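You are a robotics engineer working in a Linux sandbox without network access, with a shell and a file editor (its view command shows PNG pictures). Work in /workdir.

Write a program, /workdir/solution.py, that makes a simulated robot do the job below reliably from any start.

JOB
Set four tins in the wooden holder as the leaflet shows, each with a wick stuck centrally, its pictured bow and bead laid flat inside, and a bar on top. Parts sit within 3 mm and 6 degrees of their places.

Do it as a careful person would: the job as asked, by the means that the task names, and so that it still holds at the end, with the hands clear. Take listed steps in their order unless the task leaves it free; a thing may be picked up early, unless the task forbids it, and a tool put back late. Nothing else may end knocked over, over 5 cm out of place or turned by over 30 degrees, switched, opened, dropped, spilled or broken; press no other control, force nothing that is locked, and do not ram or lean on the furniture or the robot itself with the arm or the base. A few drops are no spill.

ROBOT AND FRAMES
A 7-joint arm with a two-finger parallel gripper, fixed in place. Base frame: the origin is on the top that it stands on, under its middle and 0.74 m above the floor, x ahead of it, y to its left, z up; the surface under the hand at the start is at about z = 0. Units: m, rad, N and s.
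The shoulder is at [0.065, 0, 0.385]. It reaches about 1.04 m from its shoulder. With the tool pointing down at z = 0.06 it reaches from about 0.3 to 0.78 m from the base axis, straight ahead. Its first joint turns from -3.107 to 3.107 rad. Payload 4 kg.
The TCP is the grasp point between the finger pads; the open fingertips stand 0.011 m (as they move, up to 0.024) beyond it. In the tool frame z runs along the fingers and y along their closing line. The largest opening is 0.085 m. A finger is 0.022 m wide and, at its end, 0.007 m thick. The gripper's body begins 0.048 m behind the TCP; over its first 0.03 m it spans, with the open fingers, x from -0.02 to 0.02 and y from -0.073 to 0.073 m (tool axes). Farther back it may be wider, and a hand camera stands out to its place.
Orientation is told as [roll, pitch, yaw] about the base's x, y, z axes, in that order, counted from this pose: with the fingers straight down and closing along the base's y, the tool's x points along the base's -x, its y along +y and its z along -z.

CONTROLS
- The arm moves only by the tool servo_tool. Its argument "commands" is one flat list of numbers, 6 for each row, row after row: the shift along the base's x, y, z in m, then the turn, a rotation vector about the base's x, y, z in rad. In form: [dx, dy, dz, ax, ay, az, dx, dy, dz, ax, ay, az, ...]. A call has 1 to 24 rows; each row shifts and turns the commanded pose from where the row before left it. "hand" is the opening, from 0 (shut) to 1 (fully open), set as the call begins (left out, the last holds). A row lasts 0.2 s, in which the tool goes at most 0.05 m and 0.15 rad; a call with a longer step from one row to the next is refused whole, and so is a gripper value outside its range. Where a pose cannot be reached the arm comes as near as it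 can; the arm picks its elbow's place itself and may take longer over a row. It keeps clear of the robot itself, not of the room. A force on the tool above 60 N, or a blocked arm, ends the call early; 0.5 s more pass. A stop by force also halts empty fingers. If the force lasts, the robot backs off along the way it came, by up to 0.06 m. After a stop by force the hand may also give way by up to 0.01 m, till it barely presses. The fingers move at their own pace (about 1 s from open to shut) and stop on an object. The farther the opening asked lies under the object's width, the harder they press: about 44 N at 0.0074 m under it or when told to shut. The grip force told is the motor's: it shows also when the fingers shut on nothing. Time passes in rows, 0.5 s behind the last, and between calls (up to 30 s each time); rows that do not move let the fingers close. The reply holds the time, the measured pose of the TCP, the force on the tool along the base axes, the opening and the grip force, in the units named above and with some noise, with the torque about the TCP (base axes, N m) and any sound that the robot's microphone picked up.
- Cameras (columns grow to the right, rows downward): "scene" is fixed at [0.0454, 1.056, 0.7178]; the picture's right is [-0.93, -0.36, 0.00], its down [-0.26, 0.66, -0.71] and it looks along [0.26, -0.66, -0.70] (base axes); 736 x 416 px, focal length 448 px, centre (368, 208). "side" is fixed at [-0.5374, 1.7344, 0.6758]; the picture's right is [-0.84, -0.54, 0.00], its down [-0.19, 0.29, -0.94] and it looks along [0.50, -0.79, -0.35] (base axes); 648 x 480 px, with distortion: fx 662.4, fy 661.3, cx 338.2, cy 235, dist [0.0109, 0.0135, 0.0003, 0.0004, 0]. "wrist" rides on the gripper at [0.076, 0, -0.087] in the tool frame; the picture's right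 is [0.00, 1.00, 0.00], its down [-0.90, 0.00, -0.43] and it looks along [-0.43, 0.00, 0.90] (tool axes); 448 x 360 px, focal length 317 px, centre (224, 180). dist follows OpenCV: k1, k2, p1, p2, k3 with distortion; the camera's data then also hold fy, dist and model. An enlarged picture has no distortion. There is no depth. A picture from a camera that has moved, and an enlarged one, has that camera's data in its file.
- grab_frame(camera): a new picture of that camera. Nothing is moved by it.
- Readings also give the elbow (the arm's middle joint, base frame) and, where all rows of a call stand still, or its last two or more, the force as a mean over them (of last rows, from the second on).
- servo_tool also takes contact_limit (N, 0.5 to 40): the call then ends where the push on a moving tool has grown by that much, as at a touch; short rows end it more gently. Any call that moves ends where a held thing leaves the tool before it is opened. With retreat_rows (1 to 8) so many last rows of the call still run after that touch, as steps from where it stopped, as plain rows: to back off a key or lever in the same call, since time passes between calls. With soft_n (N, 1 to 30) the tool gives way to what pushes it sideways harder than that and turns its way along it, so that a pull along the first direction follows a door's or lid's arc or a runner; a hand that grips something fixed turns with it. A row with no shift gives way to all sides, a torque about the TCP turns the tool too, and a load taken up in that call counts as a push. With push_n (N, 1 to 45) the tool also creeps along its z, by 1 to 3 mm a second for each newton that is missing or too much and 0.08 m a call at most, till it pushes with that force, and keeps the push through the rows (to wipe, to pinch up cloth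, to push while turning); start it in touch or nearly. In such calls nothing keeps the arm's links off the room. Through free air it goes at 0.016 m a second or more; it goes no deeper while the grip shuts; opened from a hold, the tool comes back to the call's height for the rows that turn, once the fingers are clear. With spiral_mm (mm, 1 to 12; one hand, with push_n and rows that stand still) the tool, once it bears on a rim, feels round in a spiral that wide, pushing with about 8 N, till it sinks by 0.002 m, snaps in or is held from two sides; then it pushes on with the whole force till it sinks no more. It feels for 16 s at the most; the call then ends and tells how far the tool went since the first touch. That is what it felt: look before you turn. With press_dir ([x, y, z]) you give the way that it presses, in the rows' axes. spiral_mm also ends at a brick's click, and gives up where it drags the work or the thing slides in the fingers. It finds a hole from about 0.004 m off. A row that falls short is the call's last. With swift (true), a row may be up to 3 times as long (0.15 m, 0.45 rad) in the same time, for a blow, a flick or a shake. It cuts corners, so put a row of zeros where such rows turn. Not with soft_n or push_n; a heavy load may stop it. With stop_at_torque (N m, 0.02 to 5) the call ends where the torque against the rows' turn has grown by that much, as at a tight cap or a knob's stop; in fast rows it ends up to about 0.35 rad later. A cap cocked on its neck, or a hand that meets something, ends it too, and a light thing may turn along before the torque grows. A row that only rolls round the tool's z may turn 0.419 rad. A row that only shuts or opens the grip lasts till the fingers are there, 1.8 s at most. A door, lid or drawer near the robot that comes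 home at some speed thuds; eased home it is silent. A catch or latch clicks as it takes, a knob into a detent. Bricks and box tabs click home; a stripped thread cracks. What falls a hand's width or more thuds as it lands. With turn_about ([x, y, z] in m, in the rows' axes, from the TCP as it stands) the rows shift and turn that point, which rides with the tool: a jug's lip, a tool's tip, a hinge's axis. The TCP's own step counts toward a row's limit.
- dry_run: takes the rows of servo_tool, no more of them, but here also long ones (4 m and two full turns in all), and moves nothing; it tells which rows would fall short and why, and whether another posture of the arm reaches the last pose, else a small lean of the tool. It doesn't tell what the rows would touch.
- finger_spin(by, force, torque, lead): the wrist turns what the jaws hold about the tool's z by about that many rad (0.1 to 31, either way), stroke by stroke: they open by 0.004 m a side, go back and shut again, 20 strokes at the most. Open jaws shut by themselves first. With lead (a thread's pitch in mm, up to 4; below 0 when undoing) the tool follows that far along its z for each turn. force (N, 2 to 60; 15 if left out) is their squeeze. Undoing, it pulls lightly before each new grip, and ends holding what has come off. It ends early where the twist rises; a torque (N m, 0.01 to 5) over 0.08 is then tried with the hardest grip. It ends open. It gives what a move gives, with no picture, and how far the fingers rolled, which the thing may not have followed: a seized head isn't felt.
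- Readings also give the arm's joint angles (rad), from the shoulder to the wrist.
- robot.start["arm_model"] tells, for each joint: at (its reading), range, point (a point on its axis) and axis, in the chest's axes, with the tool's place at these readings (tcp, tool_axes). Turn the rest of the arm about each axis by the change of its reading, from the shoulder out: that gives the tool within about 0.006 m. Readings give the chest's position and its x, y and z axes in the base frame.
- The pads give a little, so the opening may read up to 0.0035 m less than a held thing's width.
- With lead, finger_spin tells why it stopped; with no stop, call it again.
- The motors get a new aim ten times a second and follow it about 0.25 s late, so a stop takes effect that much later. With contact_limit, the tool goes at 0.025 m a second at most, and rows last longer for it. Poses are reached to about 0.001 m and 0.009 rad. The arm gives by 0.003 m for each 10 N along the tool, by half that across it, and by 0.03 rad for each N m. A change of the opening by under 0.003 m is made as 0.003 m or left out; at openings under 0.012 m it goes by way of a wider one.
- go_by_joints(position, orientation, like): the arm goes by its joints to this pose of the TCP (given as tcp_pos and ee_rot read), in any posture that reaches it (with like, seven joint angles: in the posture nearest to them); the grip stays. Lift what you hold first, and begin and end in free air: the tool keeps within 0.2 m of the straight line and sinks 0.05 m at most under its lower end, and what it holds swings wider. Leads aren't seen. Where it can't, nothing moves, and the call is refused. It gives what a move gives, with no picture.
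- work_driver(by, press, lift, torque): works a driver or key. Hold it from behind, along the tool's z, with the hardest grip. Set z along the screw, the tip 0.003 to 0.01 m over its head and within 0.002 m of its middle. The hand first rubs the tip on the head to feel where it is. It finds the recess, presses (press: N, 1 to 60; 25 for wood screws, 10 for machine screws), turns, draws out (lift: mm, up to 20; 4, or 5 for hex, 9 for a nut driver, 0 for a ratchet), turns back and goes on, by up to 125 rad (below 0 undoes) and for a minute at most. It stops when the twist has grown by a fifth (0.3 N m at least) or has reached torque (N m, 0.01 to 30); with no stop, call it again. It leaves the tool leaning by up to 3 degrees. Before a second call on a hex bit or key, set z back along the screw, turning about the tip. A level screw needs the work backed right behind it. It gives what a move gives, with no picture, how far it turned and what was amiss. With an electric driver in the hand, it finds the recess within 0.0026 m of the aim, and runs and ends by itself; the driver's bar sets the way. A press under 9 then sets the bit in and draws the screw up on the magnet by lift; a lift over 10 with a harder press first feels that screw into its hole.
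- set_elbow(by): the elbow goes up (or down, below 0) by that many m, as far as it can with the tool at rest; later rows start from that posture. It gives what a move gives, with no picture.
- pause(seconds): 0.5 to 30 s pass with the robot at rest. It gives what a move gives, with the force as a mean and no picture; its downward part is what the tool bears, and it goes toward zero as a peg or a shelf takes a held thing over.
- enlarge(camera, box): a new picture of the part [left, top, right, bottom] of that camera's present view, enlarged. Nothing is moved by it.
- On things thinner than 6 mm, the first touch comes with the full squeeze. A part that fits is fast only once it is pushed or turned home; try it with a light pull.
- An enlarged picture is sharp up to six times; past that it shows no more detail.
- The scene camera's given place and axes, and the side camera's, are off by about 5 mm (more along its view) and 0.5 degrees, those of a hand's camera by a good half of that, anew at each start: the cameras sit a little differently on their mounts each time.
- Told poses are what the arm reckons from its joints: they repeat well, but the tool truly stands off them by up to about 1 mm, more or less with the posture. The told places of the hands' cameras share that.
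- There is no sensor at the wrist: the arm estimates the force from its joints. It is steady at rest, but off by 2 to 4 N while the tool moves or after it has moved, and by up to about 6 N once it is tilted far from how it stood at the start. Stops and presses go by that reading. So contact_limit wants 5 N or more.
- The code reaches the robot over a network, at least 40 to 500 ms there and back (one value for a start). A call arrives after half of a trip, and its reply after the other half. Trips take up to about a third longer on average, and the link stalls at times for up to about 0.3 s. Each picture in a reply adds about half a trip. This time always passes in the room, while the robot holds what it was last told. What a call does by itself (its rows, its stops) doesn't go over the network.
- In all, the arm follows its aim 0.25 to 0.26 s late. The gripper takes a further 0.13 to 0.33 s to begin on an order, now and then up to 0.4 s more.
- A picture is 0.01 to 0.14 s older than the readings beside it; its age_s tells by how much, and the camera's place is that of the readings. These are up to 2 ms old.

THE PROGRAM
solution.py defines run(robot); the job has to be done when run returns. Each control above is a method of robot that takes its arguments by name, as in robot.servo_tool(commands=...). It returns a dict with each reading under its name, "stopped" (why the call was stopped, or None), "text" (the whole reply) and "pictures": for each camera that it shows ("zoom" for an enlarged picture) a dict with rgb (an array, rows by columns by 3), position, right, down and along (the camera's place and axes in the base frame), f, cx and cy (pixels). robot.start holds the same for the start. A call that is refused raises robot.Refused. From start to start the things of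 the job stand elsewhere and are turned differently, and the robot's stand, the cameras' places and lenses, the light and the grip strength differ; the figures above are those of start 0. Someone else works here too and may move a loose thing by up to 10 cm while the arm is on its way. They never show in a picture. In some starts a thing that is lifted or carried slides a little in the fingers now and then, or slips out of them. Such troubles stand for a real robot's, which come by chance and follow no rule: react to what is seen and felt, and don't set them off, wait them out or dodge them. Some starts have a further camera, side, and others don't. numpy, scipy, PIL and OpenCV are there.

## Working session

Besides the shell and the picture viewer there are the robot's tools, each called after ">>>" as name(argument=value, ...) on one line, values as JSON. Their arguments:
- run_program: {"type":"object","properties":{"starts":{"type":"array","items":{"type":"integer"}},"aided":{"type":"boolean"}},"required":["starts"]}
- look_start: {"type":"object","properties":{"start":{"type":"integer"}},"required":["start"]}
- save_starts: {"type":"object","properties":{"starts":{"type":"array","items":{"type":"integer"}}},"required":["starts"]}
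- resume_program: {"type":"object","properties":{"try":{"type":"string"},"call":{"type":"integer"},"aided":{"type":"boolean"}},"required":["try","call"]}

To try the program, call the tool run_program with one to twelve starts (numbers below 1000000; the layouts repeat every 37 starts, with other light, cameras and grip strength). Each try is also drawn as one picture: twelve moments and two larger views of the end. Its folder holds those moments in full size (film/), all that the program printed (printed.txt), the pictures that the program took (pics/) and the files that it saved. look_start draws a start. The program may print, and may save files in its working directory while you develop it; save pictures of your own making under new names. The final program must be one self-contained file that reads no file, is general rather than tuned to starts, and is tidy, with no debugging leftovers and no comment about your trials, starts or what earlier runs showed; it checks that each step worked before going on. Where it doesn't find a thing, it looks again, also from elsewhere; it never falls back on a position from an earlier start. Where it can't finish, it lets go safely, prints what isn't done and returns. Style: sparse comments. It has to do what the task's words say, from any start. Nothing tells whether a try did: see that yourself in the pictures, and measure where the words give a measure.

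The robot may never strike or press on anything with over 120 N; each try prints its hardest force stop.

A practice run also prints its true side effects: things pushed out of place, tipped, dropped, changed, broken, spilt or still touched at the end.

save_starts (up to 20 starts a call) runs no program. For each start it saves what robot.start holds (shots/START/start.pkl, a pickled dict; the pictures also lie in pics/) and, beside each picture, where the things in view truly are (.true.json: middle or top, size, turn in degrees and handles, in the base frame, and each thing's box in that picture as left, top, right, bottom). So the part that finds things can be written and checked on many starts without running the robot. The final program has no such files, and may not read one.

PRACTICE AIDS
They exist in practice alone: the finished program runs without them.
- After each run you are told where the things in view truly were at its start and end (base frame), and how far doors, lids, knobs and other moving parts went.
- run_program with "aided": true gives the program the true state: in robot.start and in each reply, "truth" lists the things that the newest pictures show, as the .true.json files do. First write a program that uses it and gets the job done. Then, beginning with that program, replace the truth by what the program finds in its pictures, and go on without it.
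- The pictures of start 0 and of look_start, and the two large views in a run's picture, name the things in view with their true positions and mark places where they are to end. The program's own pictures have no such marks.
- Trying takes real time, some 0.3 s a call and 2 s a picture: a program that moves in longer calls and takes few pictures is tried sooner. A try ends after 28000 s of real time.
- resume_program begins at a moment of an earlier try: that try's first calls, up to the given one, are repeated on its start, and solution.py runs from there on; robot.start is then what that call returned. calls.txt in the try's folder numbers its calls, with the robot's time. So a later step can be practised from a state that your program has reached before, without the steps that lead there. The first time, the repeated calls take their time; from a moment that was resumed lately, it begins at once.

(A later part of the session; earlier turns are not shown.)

View /workdir/pics/m.png

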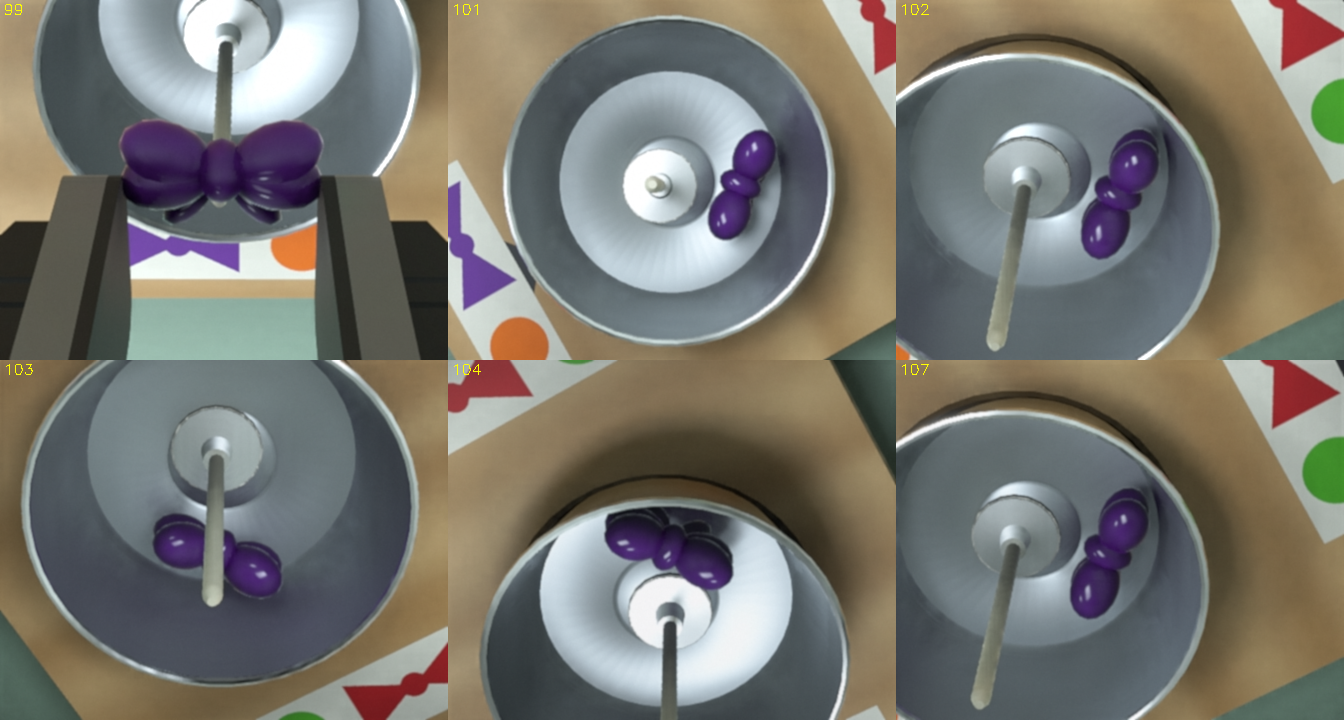

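```bash
cd /workdir; sed -n 330,590p src/d_find.py
```

```text
                            [*wick.middle, 0, 0], np.array([0.005, 0.005, 0.003, 0.1, 0.1]), (0.004, 0.002, 0.001))
    middle, axis = x[:3], tipped(wick.axis, x[3:])
    if shares[0] < 0.6 or not 0 < middle[2] < 0.025:
        return replace(wick, score=0.0)
    spots = np.arange(-55, 56) * 0.001
    across = np.cross(axis, UP)

    def borne_out(points, tangents, mark):
        points = (middle + points + spots[:, None, None] * axis).reshape(-1, 3)
        weights = np.array([trace(view, points, np.tile(tangents, (len(spots), 1)), mark, 0.0008)[2] for view in views])
        weights = weights.reshape(len(views), len(spots), -1)
        return np.nansum(weights, (0, 2)) / np.maximum(np.isfinite(weights).sum((0, 2)), 1)

    stem = borne_out(np.zeros((1, 3)), axis[None], LINE)
    tab = borne_out(*loop(tab_ring(np.zeros(3), axis, 16)), EDGE)
    beside = borne_out(np.outer([-0.013, -0.011, 0.011, 0.013], across), np.tile(across, (4, 1)), EDGE)
    options = []
    for way in (1, -1):
        for k in range(11, 44):
            line_from_tab, at = stem[::way][k:], k if way > 0 else -1 - k
            score = (line_from_tab[10:51].mean() * tab[at] * (1 - 0.6 * beside[at])
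                     * (1 - 0.8 * line_from_tab[57:65].mean()) * (1 - 0.8 * stem[::way][k - 11:k - 4].mean()))
            options.append((score, spots[at], way))
    score, spot, way = max(options)
    found = fit_wick(views, replace(wick, foot=middle + spot * axis, axis=way * axis), (0.0015, 0.001), 0.002, 0.05)
    return replace(found, score=score)


def fit_rim(views, tin, reaches=(0.005, 0.0025, 0.001)):
    rim, along = loop(ring(TIN_R, TIN_H - 0.0005, 60))
    x, shares = fit_outline(views, lambda x, view: [(at_height(x, tin.foot[2]) + rim, along, HUE)],
                            tin.foot[:2], np.array([0.01, 0.01]), reaches)
    return replace(tin, foot=at_height(x, tin.foot[2]), score=shares[0])


def fit_tin(views, tin):
    """Finds a tin by its rim. The rim's gleam pulls that fit aside, so the edge of the floor refines it."""
    tin = fit_rim(views, tin)
    edge, along = loop(ring(FLOOR_R, TIN_FLOOR, 72))

    def shown(view):
        eye = view.position - tin.foot - edge
        return np.linalg.norm((edge + eye * (TIN_H - TIN_FLOOR) / eye[:, 2:])[:, :2], axis=1) < TIN_R - 0.0028

    x, _ = fit_outline([view for view in views if view.scale(tin.foot) > 2500 and shown(view).sum() > 20],
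                       lambda x, view: [(at_height(x, tin.foot[2]) + edge[shown(view)], along[shown(view)], EDGE)],
                       tin.foot[:2], np.array([0.0012, 0.0012]), (0.0016, 0.0012, 0.0008))
    return replace(tin, foot=at_height(x, tin.foot[2]))


def fit_bar(views, bar):
    """Fits the edges of a bar's top and its hole."""
    def model(x, view):
        frame, top = Frame(x, x[2]), bar.foot[2] + BAR_H - 0.0008
        sides = frame.out(list(itertools.product(np.linspace(-0.034, 0.034, 16), (-BAR_HALF[1], BAR_HALF[1]))), top)
        ends = frame.out(list(itertools.product((-BAR_HALF[0], BAR_HALF[0]), (-0.004, 0, 0.004))), top)
        return [(sides, np.tile(unit(x[2]), (len(sides), 1)), EDGE), (*loop(frame.out([0, 0], top) + ring(0.0032, 0, 20)), EDGE),
                (ends, np.tile(unit(x[2] + np.pi / 2), (len(ends), 1)), EDGE)]

    x, shares = fit_outline(views, model, [*bar.foot[:2], bar.yaw], np.array([0.01, 0.01, 0.2]), (0.0035, 0.002, 0.001))
    return replace(bar, foot=at_height(x, bar.foot[2]), yaw=x[2], score=min(shares[:2]))


def bar_edges():
    """Points on a bar's edges, from its middle, each with its tangent, its two faces and whether it marks the face."""
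    (a, b), c, x, y, z = BAR_HALF, BAR_H / 2, *np.eye(3)
    rows = []
    for s, t in itertools.product((1, -1), repeat=2):
        for spot in np.linspace(0.003, 0.035, 8):
            under = c if spot > 0.031 else c - 0.003
            rows += [((s * spot, t * b, c - 0.0005), x, t * y, z, 0), ((s * spot, t * b, -under), x, t * y, -z, spot > 0.031)]
        rows += [((s * a, side, t * c), y, s * x, t * z, 0) for side in (-0.003, 0.003)]
        rows += [((s * a, t * b, height), z, s * x, t * y, 0) for height in (-0.003, 0.002)]
        rows += [((s * 0.0315, t * side, -c), y, -z, -z, 1) for side in (0.0015, 0.004)]
    for radius, height, face in ((0.0032, c, z), (0.0055, 0.003 - c, -z)):
        rows += [(point, tangent, face, face, 1) for point, tangent in zip(*loop(ring(radius, height, 16)))]
    return [np.array(column) for column in zip(*rows)]


def fit_loose_bar(views, bar):
    """Fits a bar that may lie on any side, and may lean on something."""
    points, tangents, *faces, marks = bar_edges()
    fits = []
    for quarter, aside in itertools.product(range(4), (0, 0.0035, -0.0035)):
        def spin(x):
            return Rotation.from_euler("xyz", [quarter * np.pi / 2, x[4], x[3]]).as_matrix().T

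        def model(x, view):
            sight = normal(view.position - bar.middle) @ spin(start).T
            shown = np.maximum(faces[0] @ sight, faces[1] @ sight) > 0.5
            return [(x[:3] + points[k] @ spin(x), tangents[k] @ spin(x), EDGE) for k in (shown & (marks == 0), shown & (marks == 1))]

        start = [*(bar.middle + aside * unit(bar.yaw + np.pi / 2)), bar.yaw, np.arcsin(bar.axis @ unit(bar.yaw))]
        x, shares = fit_outline(views, model, start, np.array([0.01, 0.01, 0.003, 0.2, 0.1]), (0.004, 0.0025, 0.0015, 0.001))
        fits.append((shares[0] * (1 + shares[1]) / 2, quarter, x, spin(x)[0]))
    score, quarter, x, along = max(fits, key=lambda fit: fit[0])
    axis = normal(UP - along[2] * along)
    bar = replace(bar, foot=x[:3] - axis * BAR_H / 2, yaw=x[3], axis=axis, score=np.sqrt(score))
    return replace(bar, flat=quarter == 0 and not bar.leaning)


# Ellipsoids: middle (x, y, z), half-lengths, and turn about z. A bow's x runs from its tails to its knot.
BOW_LOBES = np.array([[0.0012, 0, 0.004, 0.0029, 0.0024, 0.004, 0]] + [
    [x, side * y, z, a, b, c, side * twist] for side in (1, -1) for x, y, z, a, b, c, twist in (
        (0.0, 0.0064, 0.0037, 0.003, 0.0049, 0.0036, 0.23),
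        (0.003, 0.0061, 0.0037, 0.0031, 0.0052, 0.0036, -0.42),
        (-0.0036, 0.0037, 0.0024, 0.0016, 0.0038, 0.0018, 0.85))])
BEAD_LOBES = np.array([[0, 0, BEAD_MID, BEAD_R - 0.0002, BEAD_R - 0.0002, BEAD_R - 0.0003, 0]])


def cover(lobes, place, eye, rays):
    """How far each ray lies inside the shape, from 0 to 1."""
    frame, depth = Frame(place, place[3]), -np.ones(len(rays))
    for lobe in lobes:
        squash = turn(-UP * (frame.yaw + lobe[6])) / lobe[3:6, None]
        start, ways = squash @ (eye - frame.out(lobe[:2], place[2] + lobe[2])), rays @ squash.T
        miss = np.sqrt(np.maximum(start @ start - (ways @ start) ** 2 / (ways ** 2).sum(1), 0))
        depth = np.maximum(depth, (1 - miss) * lobe[3:6].mean())
    return 0.5 + 0.5 * np.tanh(depth / 0.0004)


def contour(lobes, part, view, hidden):
    """Points and tangents, from the part's foot, of its outline as a view shows it."""
    place, points, tangents = np.append(part.foot, part.yaw), [], []
    for k, lobe in enumerate(lobes):
        stretch, middle = turn(UP * (part.yaw + lobe[6])) * lobe[3:6], part.frame.out(lobe[:2], part.foot[2] + lobe[2])
        eye = np.linalg.solve(stretch, view.position - middle)
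        rim, along = loop(middle + circle(eye / np.linalg.norm(eye), 1.0, 24 if len(lobes) > 1 else 60) @ stretch.T)
        shown = cover(np.delete(lobes, k, 0), place, view.position, rim - view.position) < 0.1
        shown &= view.sample(rim, hidden) < 0.01
        points.append(rim[shown] - part.foot)
        tangents.append(along[shown])
    return np.vstack(points), np.vstack(tangents)


def coloured_like(part, tone, seen, palette):
    """How well each tone matches a bow's or a bead's, from 0 to 1; a black one stands out only by being dark."""
    vivid = np.linalg.norm((part.tone - palette.paper)[1:])
    alike = ramp(np.linalg.norm((tone - part.tone)[..., 1:], axis=-1) / max(vivid, 0.5), 0.55, 0.35)
    if vivid < 0.3:
        darkest, usual = np.percentile(tone[seen][:, 0], [3, 70])
        alike = alike * ramp((tone[..., 0] - darkest) / max(usual - darkest, 0.5), 0.55, 0.35) * (darkest < usual - 0.5)
    return np.maximum(alike, ndimage.binary_fill_holes(alike > 0.5) & (alike <= 0.5))


def spot_near(view, place, radius, part, palette):
    """A bow or a bead, moved to the largest patch of its colour round a place."""
    grid = Grid(Frame(place), radius + 0.002, 0.0005)
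    points = grid.points(part.middle[2])
    within = (np.linalg.norm(grid.local, axis=-1) < radius) & view.sees(points)
    if not within.any():
        return part
    alike = coloured_like(part, view.sample(points, view.tone), within, palette) * within
    blobs, count = ndimage.label(ndimage.binary_opening(alike > 0.5, np.ones((5, 5))))
    if not count:
        return part
    cells = np.argwhere(blobs == 1 + np.bincount(blobs.ravel())[1:].argmax())[:, ::-1]
    yaw = heading(np.linalg.eigh(np.cov(cells.T))[1][:, 0])
    return replace(part, foot=grid.place(*cells.mean(0), part.foot[2]), yaw=yaw)


class Silhouette:
    """Where pictures show the colour of a bow or a bead; wicks may stand before it."""

    def __init__(self, views, part, palette, wicks):
        self.z, self.sights, self.hidden, alike = part.foot[2], [], {}, [[]]
        points = Grid(Frame(part.foot), 0.018, 0.0005).points(part.middle[2])
        for view in views:
            self.hidden[view] = hidden = np.zeros(view.free.shape, bool)
            for wick in wicks:
                if apart(wick.foot, view.position) < apart(part.foot, view.position) or wick.lying:
                    hidden |= view.outline(np.vstack([wick.foot + s * wick.axis + ring(0.002, 0, 8) for s in (0.004, WICK_H)]))
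            seen = view.sees(points) & (view.sample(points, hidden) < 0.01)
            if seen.sum() >= 300:
                self.sights.append((view.position, (points - view.position)[seen]))
                alike.append(coloured_like(part, view.sample(points, view.tone), seen, palette)[seen])
        self.coloured = np.concatenate(alike)

    def shape(self, lobes, x):
        return np.concatenate([cover(lobes, np.array([x[0], x[1], self.z, x[2]]), *sight) for sight in self.sights])

    def fit(self, lobes, starts):
        return min((least_squares(lambda x: self.shape(lobes, x) - self.coloured, start, x_scale=[0.001, 0.001, 0.1], max_nfev=25)
                    for start in starts), key=lambda fit: fit.cost)


def lies_face_up(views, bow, palette, wicks):
    """On its back a bow holds its tails higher."""
    silhouette, raised = Silhouette(views, bow, palette, wicks), BOW_LOBES.copy()
    raised[[3, 6], 2] += 0.003
    up, down = (silhouette.fit(lobes, [[*bow.foot[:2], bow.yaw]]).cost for lobes in (BOW_LOBES, raised))
    return down > 1.05 * up


def fit_trinket(views, part, palette, wicks=()):
    """Fits a bow or a bead, by its colour and, in close-ups, its outline."""
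    lobes, silhouette = BOW_LOBES if part.kind == "bow" else BEAD_LOBES, Silhouette(views, part, palette, wicks)
    coloured, hidden, shape = silhouette.coloured, silhouette.hidden, partial(silhouette.shape, lobes)
    if not coloured.any():
        return replace(part, score=0.0)

    def by_outline(start):
        curves = {view: contour(lobes, replace(part, foot=at_height(start, part.foot[2]), yaw=start[2]), view, hidden[view])
                  for view in views}

        def model(x, view):
            spin = turn((x[2] - start[2]) * UP).T
            return [(at_height(x, part.foot[2]) + curves[view][0] @ spin, curves[view][1] @ spin, EDGE)]

        x, shares = fit_outline([view for view in views if len(curves[view][0]) > 8], model, start,
                                np.array([0.003, 0.003, 0.15 if part.kind == "bow" else 1e-4]), (0.0015, 0.001, 0.0007))
        return shares[0] * (shape(x) @ coloured) / max(shape(x).sum(), 1), x

    starts = [np.array([*part.foot[:2], part.yaw + a]) for a in ((0, np.pi) if part.kind == "bow" else (0,))]
    x = silhouette.fit(lobes, starts).x
    if views[0].scale(part.foot) > 4000:
        score, x = max(by_outline(starts[0]), by_outline(x), key=lambda fit: fit[0])
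    else:
        score = np.minimum(shape(x), coloured).sum() / np.maximum(shape(x), coloured).sum()
    return replace(part, foot=at_height(x, part.foot[2]), yaw=wrap(x[2]) if part.kind == "bow" else part.yaw, score=score)


def sees_through(view, bead):
    """Whether the grey floor shows through a bead's hole; a gleam is grey as well, but brighter."""
    grid = Grid(Frame(bead.foot), 0.005, 0.00025)
    rgb, radius = view.sample(grid.points(bead.middle[2])) + 10, np.linalg.norm(grid.local, axis=-1)
    body, middle = np.median(rgb[radius > 0.002], axis=0), rgb[radius < 0.0008]
    strong, weak = body.argmax(), body.argmin()
    dull = np.log(middle[:, strong] / middle[:, weak]) < 0.35 * np.log(body[strong] / body[weak])
    return (dull & (middle[:, strong] < 1.6 * body[strong])).sum() >= 3



def fit_bore(sights):
    """The direction of a bead's hole, from (view, middle) pairs; straight down if it stands on its head.

    The hole's wall shows through the glass as two straight edges, less so from the underside, whose mouth is sharp.
    """
    tilts = lattice((-1.6, -1.6, 0), (1.6, 1.6, 0), 0.04)
    spins = Rotation.from_rotvec(tilts[np.linalg.norm(tilts, axis=1) < np.pi / 2]).as_matrix()
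    axes, wall, mouth = spins[:, None, :, 2], 0.0, 0.0
    rim, round_rim = (curve @ spins.transpose(0, 2, 1) for curve in loop(ring(BORE_R + 0.0001, BEAD_MID - 0.0002, 20)))
    for view, middle in sights:
        scale, sight = view.scale(middle), normal(middle - view.position)
        tone = cv2.GaussianBlur(view.tone, (0, 0), 0.00012 * scale)
        slopes = (np.gradient(tone, axis=1) + 1j * np.gradient(tone, axis=0)) * 0.001 * scale
        grain = (slopes ** 2).sum(-1) / ((abs(slopes) ** 2).sum(-1) + 0.05 ** 2)

        def edginess(points, tangents):
            along = tangents @ view.axes[:2].T @ [1, 1j]
            seen = view.sample(middle + points, np.dstack([grain.real, grain.imag])) @ [1, 1j]
            return -(seen * (along ** 2 / (abs(along) + 1e-9)).conj()).real.mean(1)

        for side in (BORE_R, -BORE_R):
            wall = wall + edginess(side * normal(np.cross(axes, sight)) + np.linspace(-0.0052, 0.0052, 27)[:, None] * axes, axes)
        mouth = mouth + edginess(rim, normal(round_rim)) * (axes[:, 0] @ sight < -0.5)
    k = np.argmax(wall + mouth + 0.2 * (axes[:, 0, 2] > 0.998))
    return -UP if axes[k, 0, 2] > 0.98 and wall[k] < 0.3 * mouth[k] else axes[k, 0]
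```

```bash
cd /workdir; grep -n '!!' runs/088_start19/log.txt | cut -c1-150; grep -n '!!' runs/088_start16/log.txt | cut -c1-150;  grep -n '!!' runs/088_start14/log.txt | cut -c1-150; grep -n '!!' runs/088_start[12]/log.txt | cut -c1-150
```

```text
191:!! bow 2: the bow has stayed in the fingers
308:!! bead 2: the arm was stopped: stopped in row 6: the held thing left the tool; the commanded pose is now the measured one
486:!! bead 4: the arm was stopped: stopped in row 20: the held thing left the tool; the commanded pose is now the measured one
726:!! bow 4: the wick is not in its place
746:!! wick 4: a bow is not where it was
758:!! wick 4: a bow is not where it was
864:!! bar 4: the grip on a bar failed
880:!! bar 4: the arm was stopped: stopped in row 9: the held thing left the tool; the commanded pose is now the measured one
887:!! bar 4: the grip on a bar failed
894:!! bar 4: the grip on a bar failed
901:!! bar 4: the grip on a bar failed
908:!! bar 4: the grip on a bar failed
917:!! bar 4: something is in the way of a bar
924:!! bar 4: the grip on a bar failed
933:!! bar 4: something is in the way of a bar
934:!! Stopping: bar 4 could not be put in
935:!! Not done: bow 4, bead 4, bar 4
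936:!! real 2383
304:!! bow 2: no bow was found
841:!! Not done: wick 3, bow 3
842:!! real 1944
253:!! bow 1: the bow has stayed in the fingers
478:!! bar 1: the grip on a bar failed
515:!! bar 3: there is no way to take a bar
520:!! bar 3: there is no way to take a bar
525:!! bar 3: there is no way to take a bar
530:!! bar 3: there is no way to take a bar
535:!! bar 3: there is no way to take a bar
540:!! bar 3: there is no way to take a bar
545:!! bar 3: there is no way to take a bar
550:!! bar 3: there is no way to take a bar
555:!! bar 3: there is no way to take a bar
556:!! Stopping: bar 3 could not be put in
557:!! Not done: bow 1, bar 3, bar 4
558:!! real 1347
runs/088_start1/log.txt:141:!! wick 1: the wick does not stick
runs/088_start1/log.txt:207:!! wick 3: the arm was stopped: stopped in row 3: the held thing left the tool; the commanded pose is now the measured one
runs/088_start1/log.txt:299:!! wick 3: the wick does not stick
runs/088_start1/log.txt:390:!! wick 3: the wick does not stick
runs/088_start1/log.txt:605:!! bead 2: the arm was stopped: stopped in row 3: the held thing left the tool; the commanded pose is now the measured one
runs/088_start1/log.txt:713:!! All four tins are ready.
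runs/088_start1/log.txt:714:!! real 1438
runs/088_start2/log.txt:377:!! All four tins are ready.
runs/088_start2/log.txt:378:!! real 800
```

```bash
cd /workdir; sed -n 195,290p runs/088_start14/log.txt | grep -vE 'glide|^    ' | tr -s ' ' | cut -c1-190
```

```text
633s STOP stopped in row 2: the force on the tool changed by as much as was asked; the commanded pose now lies on the row's line, as far along as the tool got gap 0.0023
633s feel [-0. -0. -9.] True z 64.8 F [ 0.1 -0.5 0.9]
633s look #74 tin [ 45.87 -42.11 6. ] yaw -0.0 sc 1.00 d [0.46 1.51] 0.0 TRUE [ 45.24 -43.02 19. ] yaw -113 tilt 0
633s look #75 wick [ 43.38 -43.8 8. ] yaw 44.6 ax [-0. 0.01 1. ] sc 0.86 d [ 0.16 -0.18] 0.0 TRUE [ 43.24 -45.02 35. ] yaw 70 tilt 0
639s lifts False
639s look #77 tin [ 46. -42.09 6. ] yaw -0.0 sc 1.00 d [0.13 0.02] 0.0 TRUE [ 45.24 -43.02 19. ] yaw -113 tilt 0
639s look #78 wick [ 43.46 -44.8 17.83] yaw 44.6 ax [-0. 0.01 1. ] sc 0.96 d [-0.07 -0.47] 0.0 TRUE [ 43.24 -46.02 45. ] yaw 70 tilt 0
647s STOP stopped in row 3: the force on the tool changed by as much as was asked; the commanded pose now lies on the row's line, as far along as the tool got gap 0.0023
648s STOP stopped in row 2: the force on the tool changed by as much as was asked; the commanded pose now lies on the row's line, as far along as the tool got gap 0.0023
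648s feel [-0. -0. -9.] True z 64.3 F [ 0.8 -0.9 0. ]
648s look #79 tin [ 46.15 -41.88 6. ] yaw -0.0 sc 1.00 d [0.16 0.21] 0.0 TRUE [ 45.24 -43.02 19. ] yaw -113 tilt 0
648s look #80 wick [ 44.81 -41.76 8. ] yaw 44.6 ax [-0. 0.01 1. ] sc 0.91 d [ 0.38 -0.33] 0.0 TRUE [ 44.24 -43.02 35. ] yaw 70 tilt 1
680s STOP stopped in row 3: the force on the tool changed by as much as was asked; the commanded pose now lies on the row's line, as far along as the tool got gap 0.0023
681s STOP stopped in row 3: the force on the tool changed by as much as was asked; the commanded pose now lies on the row's line, as far along as the tool got gap 0.0023
681s feel [-0. -0. -9.] True z 64.6 F [-0.4 -1.2 -0.2]
681s look #81 tin [ 46.02 -42.01 6. ] yaw -0.0 sc 1.00 d [-0.13 -0.13] 0.0 TRUE [ 45.24 -43.02 19. ] yaw -113 tilt 0
681s look #82 wick [ 43.3 -42.38 8. ] yaw 44.6 ax [-0. 0.01 1. ] sc 0.88 d [ 0.06 -1.19] 0.0 TRUE [ 43.24 -43.02 35. ] yaw 70 tilt 0
692s STOP stopped in row 3: the force on the tool changed by as much as was asked; the commanded pose now lies on the row's line, as far along as the tool got gap 0.0023
693s STOP stopped in row 2: the force on the tool changed by as much as was asked; the commanded pose now lies on the row's line, as far along as the tool got gap 0.0023
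693s feel [-0. -0. -9.] True z 64.3 F [ 0.3 -0.7 1.1]
693s look #83 tin [ 46.49 -42.2 6. ] yaw -0.0 sc 1.00 d [ 0.47 -0.19] 0.0 TRUE [ 46.24 -43.02 19. ] yaw -112 tilt 0
693s look #84 wick [ 44.2 -41.89 8. ] yaw 44.6 ax [-0. 0.01 1. ] sc 0.90 d [-0.03 -1.2 ] 0.0 TRUE [ 44.24 -42.02 35. ] yaw 70 tilt 0
700s lifts True
709s INSPECT #87 2 | tin [0.65 0.69] 0.0 m0.31 s1.00 t0 | wick [-1.49 1.66] 0.0 m0.78 s1.00 t0
709s PLAN 3 wick [100.61 -32.09 0. ] yaw -0.0 ax [0. 0. 1.] sc 0.89 cost 0.0 direct True rights False lean [ 0. -0. 0.] twist -0.25 w 0.018
714s look #88 wick [100.12 -32.05 0. ] yaw -0.0 ax [-0. 0.01 1. ] sc 0.97 d [-0.49 0.04] 0.0 TRUE [ 99.24 -33.05 27. ] yaw -117 tilt 0
719s feel [ 0.36 -0.07 -25.65] False z 55.6 F [ 0. -0.8 -0.5]
724s took gap 0.0023 26.4 q [ 0.9 0.9 -0.2 1.5 0.3 0.8 -0.5]
728s look #89 tin [-45.98 -42.26 6. ] yaw -0.0 sc 1.00 d [-0.79 0.5 ] 0.0 TRUE [-46.76 -43.97 19. ] yaw -152 tilt 0
728s look #90 wick [-47.57 -41.82 43.11] yaw 45.5 ax [-0.01 0.01 1. ] sc 0.96 d [-0.1 0.85] 0.0 TRUE [-47.76 -43.97 69. ] yaw -69 tilt 0
736s STOP stopped in row 3: the force on the tool changed by as much as was asked; the commanded pose now lies on the row's line, as far along as the tool got gap 0.0023
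737s STOP stopped in row 2: the force on the tool changed by as much as was asked; the commanded pose now lies on the row's line, as far along as the tool got gap 0.0023
737s feel [-0. -0. -9.] True z 67.4 F [ 0.5 -0.8 0.4]
737s look #91 tin [-47.06 -42.43 6. ] yaw -0.0 sc 1.00 d [-1.07 -0.17] 0.0 TRUE [-47.76 -43.97 19. ] yaw -152 tilt 0
737s look #92 wick [-47.45 -43.59 8. ] yaw 45.5 ax [-0.01 0.01 1. ] sc 0.93 d [ 0.22 -0.42] 0.0 TRUE [-47.76 -44.97 35. ] yaw -69 tilt 0
765s STOP stopped in row 3: the force on the tool changed by as much as was asked; the commanded pose now lies on the row's line, as far along as the tool got gap 0.0023
766s STOP stopped in row 2: the force on the tool changed by as much as was asked; the commanded pose now lies on the row's line, as far along as the tool got gap 0.0023
766s feel [-0. -0. -9.] True z 67.3 F [ 0.8 -1.5 0.5]
766s look #93 tin [-47.19 -42.44 6. ] yaw -0.0 sc 1.00 d [-0.13 -0.01] 0.0 TRUE [-47.76 -43.97 19. ] yaw -152 tilt 0
766s look #94 wick [-49.15 -42.48 8. ] yaw 45.5 ax [-0.01 0.01 1. ] sc 0.88 d [ 0.02 -0.52] 0.0 TRUE [-49.76 -43.97 35. ] yaw -68 tilt 0
774s lifts True
782s INSPECT #97 3 | tin [-0.13 0.18] 0.0 m0.07 s1.00 t0 | wick [-1.95 0.03] 0.0 m0.65 s1.00 t0
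782s PLAN 0 bow [ 44.11 -143.97 4. ] yaw 4.3 sc 0.84 cost 0.0 direct True rights False lean [ 0. -0. 0.] twist -0.96 w 0.032
788s look #98 bow [ 44.06 -143.47 4. ] yaw 4.4 sc 0.93 d [-0.05 0.5 ] 0.1 TRUE [ 43.18 -144.02 8. ] yaw 4 tilt 0
792s feel [ -0.1 0.16 -13.8 ] False z 29.6 F [ 0.9 0.2 -0.4]
797s took gap 0.0226 17.3 q [ 1. 0.8 -0. 2. 0.1 0.4 -1. ]
800s look #99 tin [-45.89 43.1 6. ] yaw -0.0 sc 1.00 d [-0.11 -0.11] 0.0 TRUE [-46.71 42.03 19. ] yaw 134 tilt 0
800s look #100 bow [-34.85 42.71 71.48] yaw 0.0 sc 0.81 d [ 0.31 -0.12] -0.0 TRUE [-35.71 42.02 75. ] yaw -0 tilt 0
805s feel [ -0.44 0.19 -17.88] False z 42.9 F [ 1. -0.6 -0.6]
!! bow 1: the bow has stayed in the fingers
819s feel [ 0.14 -0.3 -9.7 ] False z 26.6 F [ 1.3 -0.6 -1. ]
823s parked
827s INSPECT #102 0 | tin [0.47 0.02] 0.0 m0.16 s0.99 t0 | wick [-1.35 -0.25] 0.0 m0.61 s1.00 t0
834s look #103 tin [-46.35 43.28 6. ] yaw -0.0 sc 0.98 d [-0.82 0.26] 0.0 TRUE [-46.71 42.03 19. ] yaw 134 tilt 0
836s look #104 tin [-45.92 43.35 6. ] yaw -0.0 sc 0.98 d [-0.38 0.33] 0.0 TRUE [-46.71 42.03 19. ] yaw 134 tilt 0
848s look #105 tin [-46.73 43.17 6. ] yaw -0.0 sc 0.98 d [-1.19 0.15] 0.0 TRUE [-46.71 42.03 19. ] yaw 135 tilt 0
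851s W centred 0
856s INSPECT #107 0 | tin [-0.07 -0.06] 0.0 m0.03 s1.00 t0 | wick [-1.47 -0.3 ] 0.0 m0.50 s1.00 t0
874s W examined bow [-178.95 -80.95 0. ] yaw 90.6 sc 0.90 flat True [0. 0. 1.] TRUE [-179.78 -80.9 4. ] yaw 90 tilt 0
874s PLAN 0 bow [-178.95 -80.95 0. ] yaw 90.6 sc 0.90 cost 0.0 direct True rights False lean [ 0. -0. 0.] twist 0.01 w 0.032
881s look #111 bow [-179.33 -80.76 0. ] yaw 90.2 sc 0.91 d [-0.38 0.19] -0.4 TRUE [-179.78 -80.9 4. ] yaw 90 tilt 0
885s feel [ -0.52 0.14 -13.7 ] False z 26.6 F [ 0.1 -0.6 -0.5]
889s took gap 0.0226 17.6 q [ 1.6 0.8 0.1 2. -0.2 0.3 0.1]
894s look #112 tin [-46.48 42.76 6. ] yaw -0.0 sc 1.00 d [-0.41 -0.17] 0.0 TRUE [-46.71 42.03 19. ] yaw 135 tilt 0
894s look #113 bow [-33.76 43.36 71.9 ] yaw 0.0 sc 0.85 d [ 0.72 -0.05] 0.1 TRUE [-34.71 43.02 76. ] yaw -0 tilt 0
901s feel [ -0.53 0.5 -17.4 ] False z 44.6 F [-0.1 -0.3 -0.1]
912s INSPECT #115 0 | tin [-0.07 0.55] 0.0 m0.18 s1.00 t0 | wick [-1.32 0.46] 0.0 m0.47 s1.00 t0 | bow [10.09 0.96] -0.0 m0.59 s0.94 t6
921s STOP stopped in row 3: the force on the tool changed by as much as was asked; the commanded pose now lies on the row's line, as far along as the tool got gap 0.0105
922s STOP stopped in row 2: the force on the tool changed by as much as was asked; the commanded pose now lies on the row's line, as far along as the tool got gap 0.0105
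922s feel [-0. -0. -8.] True z 42.1 F [ 0.4 -1.5 0.4]
933s INSPECT #117 0 | tin [ 0.6 -0.04] 0.0 m0.20 s1.00 t0 | wick [ 0.14 -0.18] 0.0 m0.16 s0.95 t2 | bow [10.94 0.38] 0.8 m0.70 s0.94 t5
941s look #118 tin [-46.12 43.37 6. ] yaw -0.0 sc 0.98 d [-0.72 0.41] 0.0 TRUE [-46.71 42.03 19. ] yaw 135 tilt 0
943s look #119 tin [-46.23 43.34 6. ] yaw -0.0 sc 0.98 d [-0.83 0.38] 0.0 TRUE [-46.71 42.03 19. ] yaw 135 tilt 0
953s look #120 tin [-47.14 43.35 6. ] yaw -0.0 sc 0.98 d [-1.74 0.39] 0.0 TRUE [-47.71 42.03 19. ] yaw 135 tilt 0
957s W centred 0
961s INSPECT #122 0 | tin [-0.36 -0.16] 0.0 m0.13 s1.00 t0 | wick [-1.45 0.03] 0.0 m0.48 s0.71 t2 | bow [10.17 0.31] 1.7 m0.60 s0.94 t5
972s STOP stopped in row 3: the force on the tool changed by as much as was asked; the commanded pose now lies on the row's line, as far along as the tool got gap 0.0101
974s STOP stopped in row 2: the force on the tool changed by as much as was asked; the commanded pose now lies on the row's line, as far along as the tool got gap 0.0101
974s feel [-0. -0. -8.] True z 42.0 F [-0.6 -0.7 1. ]
986s INSPECT #124 0 | tin [1. 0.02] 0.0 m0.33 s1.00 t0 | wick [-0.01 0.11] 0.0 m0.34 s0.74 t2 | bow [11.62 0.18] 2.2 m0.87 s0.94 t5
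995s look #125 tin [-45.61 43.2 6. ] yaw -0.0 sc 0.98 d [-0.61 0.18] 0.0 TRUE [-45.71 42.03 19. ] yaw 135 tilt 0
997s look #126 tin [-45.43 43.15 6. ] yaw -0.0 sc 0.99 d [-0.42 0.14] 0.0 TRUE [-45.71 42.03 19. ] yaw 135 tilt 0
```

```bash
cd /workdir; grep -n 'INSPECT #[0-9]* 3 ' runs/088_start19/log.txt | tr -s ' ' | cut -c1-230; grep -n lifts runs/088_start19/log.txt | tr '\n' ' '
```

```text
68:312s INSPECT #15 3 | tin [0.79 0.11] 0.0 m0.27 s1.00 t0
168:644s INSPECT #61 3 | tin [0.89 0.29] 0.0 m0.31 s1.00 t0 | wick [-0.47 1.45] 0.0 m0.60 s1.00
175:684s INSPECT #66 3 | tin [-0.52 0.4 ] 0.0 m0.22 s1.00 t0 | wick [-1.44 1.62] 0.0 m0.72 s1.00
234:997s INSPECT #100 3 | tin [0.26 0.71] 0.0 m0.25 s1.00 t0 | wick [-0.91 1.82] 0.0 m0.68 s1.00 | bow [10.07 1.41] -2.0 m0.68 s0.92
239:1023s INSPECT #102 3 | tin [0.52 0.32] 0.0 m0.20 s1.00 t0 | wick [-0.82 1.96] 0.0 m0.71 s0.65 | bow [10.74 1.15] -1.6 m0.74 s0.92
245:1057s INSPECT #107 3 | tin [-0.21 0.4 ] 0.0 m0.15 s1.00 t0 | wick [-0.86 1.64] 0.0 m0.62 s0.55 | bow [10.4 1.4] -3.6 m0.73 s0.92
250:1083s INSPECT #109 3 | tin [ 0.04 -0.14] 0.0 m0.05 s1.00 t0 | wick [-0.55 1.16] 0.0 m0.48 s0.66 | bow [10.72 0.96] -1.9 m0.72 s0.92
255:1107s INSPECT #111 3 | tin [ 0.65 -0.46] 0.0 m0.27 s1.00 t0 | wick [-0.05 0.61] 0.0 m0.43 s0.77 | bow [11.57 0.67] -0.5 m0.89 s0.92
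264:1162s INSPECT #117 3 | tin [ 0.49 -0.36] 0.0 m0.20 s1.00 t0 | wick [-0.28 0.86] 0.0 m0.48 s0.69 | bow [11.72 0.72] -1.6 m0.93 s0.93
345:1603s INSPECT #163 3 | tin [ 0.41 -0.82] 0.0 m0.31 s1.00 t0 | wick [-0.7 0.27] 0.0 m0.52 s0.76 | bow [12.49 -0.24] -1.3 m1.13 s0.92 | bead [-13.85 -0.88] 0.0 m0.55 s0.91
355:1638s INSPECT #166 3 | tin [ 0.13 -0.99] 0.0 m0.33 s1.00 t0 | wick [-0.56 0.29] 0.0 m0.49 s0.70 | bow [12.23 -1.1 ] -1.3 m1.12 s0.92
360:1668s INSPECT #168 3 | tin [-0.31 -0.78] 0.0 m0.28 s1.00 t0 | wick [-0.86 0.44] 0.0 m0.45 s0.68 | bow [11.69 0.19] -1.0 m1.04 s0.92
365:1688s INSPECT #170 3 | tin [-0.21 -0.81] 0.0 m0.28 s1.00 t0 | wick [-0.72 0.43] 0.0 m0.44 s0.62 | bow [11.81 -0.01] -1.1 m1.02 s0.90
370:1707s INSPECT #172 3 | tin [-0.24 -0.8 ] 0.0 m0.28 s1.00 t0 | wick [-0.73 0.43] 0.0 m0.44 s0.70 | bow [11.83 -0.53] -1.0 m1.01 s0.92
375:1730s INSPECT #174 3 | tin [-0.24 -0.79] 0.0 m0.28 s1.00 t0 | wick [-0.69 0.5 ] 0.0 m0.46 s0.70 | bow [12.43 -0.02] -1.0 m1.22 s0.92
380:1751s INSPECT #176 3 | tin [-0.25 0.21] 0.0 m0.11 s1.00 t0 | wick [-1.29 1.21] 0.0 m0.59 s0.70 | bow [11.78 0.17] -0.8 m0.99 s0.92
385:1775s INSPECT #178 3 | tin [-0.3 0.28] 0.0 m0.14 s1.00 t0 | wick [-1.72 1.33] 0.0 m0.72 s0.88 | bow [11.79 0.52] -1.0 m1.01 s0.90
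390:1796s INSPECT #180 3 | tin [-0.29 0.25] 0.0 m0.13 s1.00 t0 | wick [-0.81 1.44] 0.0 m0.55 s0.68 | bow [11.75 0.97] -0.9 m1.02 s0.92
395:1817s INSPECT #182 3 | tin [-0.66 -0.12] 0.0 m0.22 s1.00 t0 | wick [-1.17 0.98] 0.0 m0.51 s0.68 | bow [11.36 0.69] -1.0 m1.03 s0.92
400:1836s INSPECT #184 3 | tin [-0.67 -0.14] 0.0 m0.23 s1.00 t0 | wick [-1.17 0.92] 0.0 m0.50 s0.69 | bow [11.65 -0.24] -1.2 m1.08 s0.92
410:1901s INSPECT #192 3 | tin [-0.44 -0.21] 0.0 m0.16 s1.00 t0 | wick [-1.14 0.89] 0.0 m0.48 s0.64 | bow [11.85 -0.26] -1.2 m1.07 s0.92 | bead [-16.43 -0.44] 0.0 minf s0.92
419:1940s INSPECT #195 3 | tin [-0.58 -0.6 ] 0.0 m0.28 s1.00 t0 | wick [-1.24 0.61] 0.0 m0.46 s0.72 | bow [11.72 -0.72] -1.3 m1.07 s0.93
424:1965s INSPECT #197 3 | tin [-0.87 0.15] 0.0 m0.29 s1.00 t0 | wick [-1.54 1.27] 0.0 m0.66 s0.69 | bow [11.13 -0.01] -1.2 m0.98 s0.90
429:1990s INSPECT #199 3 | tin [-0.77 0.16] 0.0 m0.26 s1.00 t0 | wick [-1.56 1.23] 0.0 m0.66 s0.74 | bow [11.26 0.22] -0.9 m0.99 s0.92
434:2011s INSPECT #201 3 | tin [-0.75 0.13] 0.0 m0.25 s1.00 t0 | wick [-1.43 1.25] 0.0 m0.63 s0.62 | bow [11.27 -0.28] -0.8 m1.00 s0.90
439:2036s INSPECT #203 3 | tin [-0.81 0.2 ] 0.0 m0.28 s1.00 t0 | wick [-1.49 1.26] 0.0 m0.65 s0.61 | bow [11.19 0.05] -1.0 m0.99 s0.92
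444:2059s INSPECT #205 3 | tin [-0.87 0.13] 0.0 m0.29 s1.00 t0 | wick [-1.53 1.21] 0.0 m0.65 s0.68 | bow [11.17 -0.19] -1.0 m1.00 s0.90
449:2083s INSPECT #207 3 | tin [-0.81 0.09] 0.0 m0.27 s1.00 t0 | wick [-1.37 1.13] 0.0 m0.59 s0.69 | bow [11.29 0.36] -1.2 m1.02 s0.92
454:2103s INSPECT #209 3 | tin [-0.79 0.22] 0.0 m0.27 s1.00 t0 | wick [-1.75 1.23] 0.0 m0.71 s0.72 | bow [11.95 -0.22] -0.0 m1.22 s0.92
459:2127s INSPECT #211 3 | tin [-0.81 0.22] 0.0 m0.28 s1.00 t0 | wick [-2.03 1.37] 0.0 m0.82 s0.74 | bow [11.23 -0.23] -0.1 m1.01 s0.92
464:2154s INSPECT #213 3 | tin [-0.77 0.24] 0.0 m0.27 s1.00 t0 | wick [-1.77 1.67] 0.0 m0.81 s0.65 | bow [11.31 1.06] -0.5 m1.04 s0.92
479:2258s INSPECT #224 3 | tin [-0.6 0.71] 0.0 m0.31 s1.00 t0 | wick [-1.45 1.73] 0.0 m0.75 s0.68 | bow [11.87 2.11] 0.5 m1.22 s0.91 | bead [-15.3 1.47] 0.0 m1.03 s0.91
493:2374s INSPECT #227 3 | tin [-0.67 0.37] 0.0 m0.25 s1.00 t0 | wick [-0.86 0.95] 0.0 m0.43 s0.68 | bow [11.88 1.62] 0.1 m1.22 s0.92
498:2399s INSPECT #229 3 | tin [-0.7 0.18] 0.0 m0.24 s1.00 t0 | wick [-1.32 1.33] 0.0 m0.62 s0.67 | bow [11.36 0.86] -0.1 m1.03 s0.91
503:2420s INSPECT #231 3 | tin [-0.74 0.28] 0.0 m0.26 s1.00 t0 | wick [-1.88 1.45] 0.0 m0.79 s0.71 | bow [11.35 0.16] -0.2 m1.01 s0.90
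508:2443s INSPECT #233 3 | tin [-0.78 0.22] 0.0 m0.27 s1.00 t0 | wick [-2. 1.48] 0.0 m0.83 s0.70 | bow [11.3 1.24] 0.0 m1.06 s0.92
513:2466s INSPECT #235 3 | tin [-0.78 0.27] 0.0 m0.27 s1.00 t0 | wick [-1.77 1.95] 0.0 m0.88 s0.68 | bow [11.39 0.49] -0.2 m1.04 s0.91
518:2494s INSPECT #237 3 | tin [-0.79 0.32] 0.0 m0.28 s1.00 t0 | wick [-1.23 1.73] 0.0 m0.71 s0.76 | bow [11.93 0.83] 0.0 m1.22 s0.92
523:2514s INSPECT #239 3 | tin [-0.64 0.36] 0.0 m0.24 s1.00 t0 | wick [-1.28 1.37] 0.0 m0.63 s0.69 | bow [11.66 0.62] -0.0 m1.08 s0.92
528:2533s INSPECT #241 3 | tin [-0.68 0.36] 0.0 m0.26 s1.00 t0 | wick [-1.37 1.4 ] 0.0 m0.65 s0.67 | bow [11.58 -0. ] -0.2 m1.07 s0.92
533:2563s INSPECT #243 3 | tin [-0.7 0.4] 0.0 m0.27 s1.00 t0 | wick [-1.32 1.42] 0.0 m0.65 s0.66 | bow [12.43 0.34] -0.5 m1.33 s0.90
538:2585s INSPECT #245 3 | tin [-0.83 0.14] 0.0 m0.28 s1.00 t0 | wick [-1.34 1.3 ] 0.0 m0.62 s0.66 | bow [11.21 -0.44] -0.7 m1.01 s0.92
582:2910s INSPECT #283 3 | tin [-0.72 0.14] 0.0 m0.24 s1.00 t0 | wick [-1.36 1.25] 0.0 m0.61 s0.71 | bow [11.33 -0.43] -0.7 m1.02 s0.91 | bead [-16.61 -0.09] 0.0 m1.34 s0.91
591:2948s INSPECT #286 3 | tin [-0.73 -0.2 ] 0.0 m0.25 s1.00 t0 | wick [-1.45 1.06] 0.0 m0.60 s0.70 | bow [11.43 -0.72] -0.4 m1.05 s0.93
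596:2976s INSPECT #288 3 | tin [-0.78 -0.06] 0.0 m0.26 s1.00 t0 | wick [-1.43 1.11] 0.0 m0.60 s0.67 | bow [11.54 0.19] -0.4 m1.08 s0.92
601:3000s INSPECT #290 3 | tin [-0.83 -0.09] 0.0 m0.28 s1.00 t0 | wick [-1.39 1.13] 0.0 m0.60 s0.71 | bow [11.23 1.43] -0.4 m1.12 s0.92
606:3021s INSPECT #292 3 | tin [-0.81 -0.07] 0.0 m0.27 s1.00 t0 | wick [-1.45 1.04] 0.0 m0.60 s0.70 | bow [11.23 0.29] -0.3 m1.00 s0.91
611:3040s INSPECT #294 3 | tin [-0.75 -0.1 ] 0.0 m0.25 s1.00 t0 | wick [-1.29 0.99] 0.0 m0.54 s0.65 | bow [11.35 -0.01] -0.4 m1.01 s0.92
616:3065s INSPECT #296 3 | tin [-0.78 -0.15] 0.0 m0.26 s1.00 t0 | wick [-1.29 1.04] 0.0 m0.55 s0.67 | bow [11.58 0.26] -0.4 m1.10 s0.90
621:3089s INSPECT #298 3 | tin [-0.79 -0.04] 0.0 m0.26 s1.00 t0 | wick [-1.68 1.49] 0.0 m0.75 s0.69 | bow [11.26 -0.19] -0.5 m1.00 s0.92
626:3114s INSPECT #300 3 | tin [-0.81 -0.01] 0.0 m0.27 s1.00 t0 | wick [-2.02 1.13] 0.0 m0.77 s0.66 | bow [11.22 0.17] -0.7 m1.00 s0.92
631:3136s INSPECT #302 3 | tin [-0.69 0.03] 0.0 m0.23 s1.00 t0 | wick [-1.28 1.17] 0.0 m0.58 s0.63 | bow [11.44 0.55] -0.7 m1.04 s0.91
636:3160s INSPECT #304 3 | tin [-0.8 0.08] 0.0 m0.27 s1.00 t0 | wick [-1.79 1.19] 0.0 m0.72 s0.74 | bow [11.23 0.27] -0.8 m1.00 s0.92
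647:3231s INSPECT #312 3 | tin [-0.83 -0.02] 0.0 m0.28 s1.00 t0 | wick [-2.08 1.11] 0.0 m0.79 s0.67 | bow [11.2 0.17] -0.8 m0.99 s0.91 | bead [-16.07 0.53] 0.0 m1.17 s0.91
657:3270s INSPECT #315 3 | tin [-0.46 -0.4 ] 0.0 m0.20 s1.00 t0 | wick [-1.11 0.88] 0.0 m0.48 s0.70 | bow [11.68 -0.63] -2.5 m1.03 s0.93
662:3299s INSPECT #317 3 | tin [-0.58 -0.07] 0.0 m0.20 s1.00 t0 | wick [-1.48 1.13] 0.0 m0.62 s0.67 | bow [11.54 0.2 ] -0.2 m1.02 s0.92
667:3324s INSPECT #319 3 | tin [-0.63 0.02] 0.0 m0.21 s1.00 t0 | wick [-1.74 1.25] 0.0 m0.71 s0.68 | bow [11.75 0.7 ] -0.3 m1.12 s0.92
672:3345s INSPECT #321 3 | tin [-0.66 -0.22] 0.0 m0.23 s1.00 t0 | wick [-1.58 1.27] 0.0 m0.68 s0.66 | bow [11.46 -0.5 ] -0.3 m1.02 s0.90
677:3368s INSPECT #323 3 | tin [-0.6 -0.14] 0.0 m0.21 s1.00 t0 | wick [-1.63 1.52] 0.0 m0.74 s0.70 | bow [11.89 0.5 ] -0.2 m1.16 s0.92
682:3388s INSPECT #325 3 | tin [-0.66 -0.1 ] 0.0 m0.22 s1.00 t0 | wick [-1.5 1.02] 0.0 m0.61 s0.69 | bow [11.45 0.06] -0.3 m1.02 s0.92
687:3408s INSPECT #327 3 | tin [-0.63 -0.11] 0.0 m0.21 s1.00 t0 | wick [-1.12 1.11] 0.0 m0.53 s0.69 | bow [11.58 0.08] -0.4 m1.05 s0.92
692:3433s INSPECT #329 3 | tin [-0.68 0.03] 0.0 m0.23 s1.00 t0 | wick [-1.53 1. ] 0.0 m0.61 s0.70 | bow [12.3 1.15] -0.3 m1.34 s0.92
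697:3455s INSPECT #331 3 | tin [-0.6 0.06] 0.0 m0.20 s1.00 t0 | wick [-1.33 1.15] 0.0 m0.59 s0.72 | bow [11.54 -0.32] -0.3 m1.03 s0.90
702:3483s INSPECT #333 3 | tin [-0.73 0.08] 0.0 m0.25 s1.00 t0 | wick [-1.2 1.4] 0.0 m0.61 s0.70 | bow [12.13 0.06] -0.4 m1.25 s0.92
717:3578s INSPECT #344 3 | tin [-0.01 0.78] 0.0 m0.26 s1.00 t0 | wick [-0.83 1.78] 0.0 m0.66 s0.69 | bow [12.86 0.83] -0.1 m1.28 s0.92 | bead [-13.43 0.39] 0.0 m0.31 s0.91
736:3731s INSPECT #349 3 | tin [-0.08 0.33] 0.0 m0.11 s1.00 t0
743:3765s INSPECT #352 3 | tin [ 0.79 -0.11] 0.0 m0.27 s1.00 t0
755:3887s INSPECT #355 3 | tin [ 0.84 -0.1 ] 0.0 m0.28 s1.00 t0
766:3996s INSPECT #358 3 | tin [ 0.84 -0.16] 0.0 m0.29 s1.00 t0
812:4123s INSPECT #380 3 | tin [ 0.66 -0.28] 0.0 m0.24 s1.00 t0 | wick [-1.4 -0.07] 0.0 m0.69 s1.00 | bow [14.29 0.18] 2.5 m1.71 s0.92
817:4153s INSPECT #382 3 | tin [-0.27 -0.52] 0.0 m0.20 s1.00 t0 | wick [-2.61 -0.28] 0.0 m0.88 s1.00 | bow [10.68 -0.38] 0.6 m0.69 s0.91
827:4219s INSPECT #390 3 | tin [-0.27 -0.66] 0.0 m0.24 s1.00 t0 | wick [-2.65 -0.48] 0.0 m0.90 s1.00 | bow [10.69 -0.52] 0.5 m0.69 s0.92 | bead [-14.24 -0.78] 0.0 m0.61 s0.93
867:4480s INSPECT #412 3 | tin [-0.03 -0.61] 0.0 m0.20 s1.00 t0 | wick [-2.19 -0.4 ] 0.0 m0.74 s1.00 | bow [10.99 -0.46] 0.4 m0.71 s0.92 | bead [-14.02 -0.71] 0.0 m0.53 s0.93
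882:4635s INSPECT #420 3 | tin [ 0.02 -0.6 ] 0.0 m0.20 s0.89 t0 | wick [-2.14 -0.4 ] 0.0 m0.73 s1.00 | bow [11.05 -0.48] 0.0 m0.73 s0.83 | bead [-13.96 -0.7 ] 0.0 minf s0.93 | bar [ 0.45 -0.91] -1.5 m0.34 s0.60
889:4745s INSPECT #424 3 | tin [-0.35 0.42] 0.0 m0.18 s0.90 t0 | wick [-2.51 0.62] 0.0 m0.86 s1.00 | bow [10.8 1.08] 2.6 m0.77 s0.66 | bead [-14.33 0.32] 0.0 minf s0.93 | bar [ 1.17 -1.3 ] -3.2 m0.76 s0.67
896:4853s INSPECT #428 3 | tin [-0.3 0.45] 0.0 m0.18 s0.90 t0 | wick [-2.46 0.65] 0.0 m0.85 s1.00 | bow [11.05 1.19] 2.7 m0.83 s0.80 | bead [-14.28 0.34] 0.0 minf s0.93 | bar [ 0.82 -1. ] -2.5 m0.61 s0.62
903:4980s INSPECT #432 3 | tin [-0.23 0.67] 0.0 m0.24 s0.89 t0 | wick [-2.4 0.87] 0.0 m0.85 s1.00 | bow [11.23 1.34] 2.7 m0.88 s0.80 | bead [-14.22 0.57] 0.0 minf s0.93 | bar [ 1.4 -0.95] 1.2 m0.77 s0.64
910:5097s INSPECT #436 3 | tin [-0.55 0.06] 0.0 m0.18 s0.92 t0 | wick [-2.71 0.27] 0.0 m0.91 s1.00 | bow [12.77 0.9 ] 2.1 m1.42 s0.93 | bead [-14.54 -0.04] 0.0 minf s0.93 | bar [-2.57 -1.09] 0.8 m0.93 s0.58
919:5202s INSPECT #440 3 | tin [ 0.05 -2.49] 0.0 m0.83 s0.90 t12 | wick [-2.11 -2.29] 0.0 m1.04 s1.00 | bow [13.98 1.22] 5.4 m2.01 s0.93 | bead [-13.93 -2.59] 0.0 minf s0.93 | bar [2.13 1.51] -0.3 m1.50 s0.62
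926:5326s INSPECT #444 3 | tin [ 0.6 -0.88] 0.0 m0.35 s0.91 t0 | wick [-1.57 -0.67] 0.0 m0.72 s1.00 | bow [11.79 3.92] 4.2 m1.77 s0.81 | bead [-13.39 -0.98] 0.0 minf s0.93 | bar [ 1.42 -0.52] -2.5 m0.51 s0.62
81:351s   lifts False 97:394s   lifts True 119:474s   lifts True 141:548s   lifts True 167:635s   lifts True 785:4051s   lifts False 795:4076s   lifts False 811:4114s   lifts True 
```

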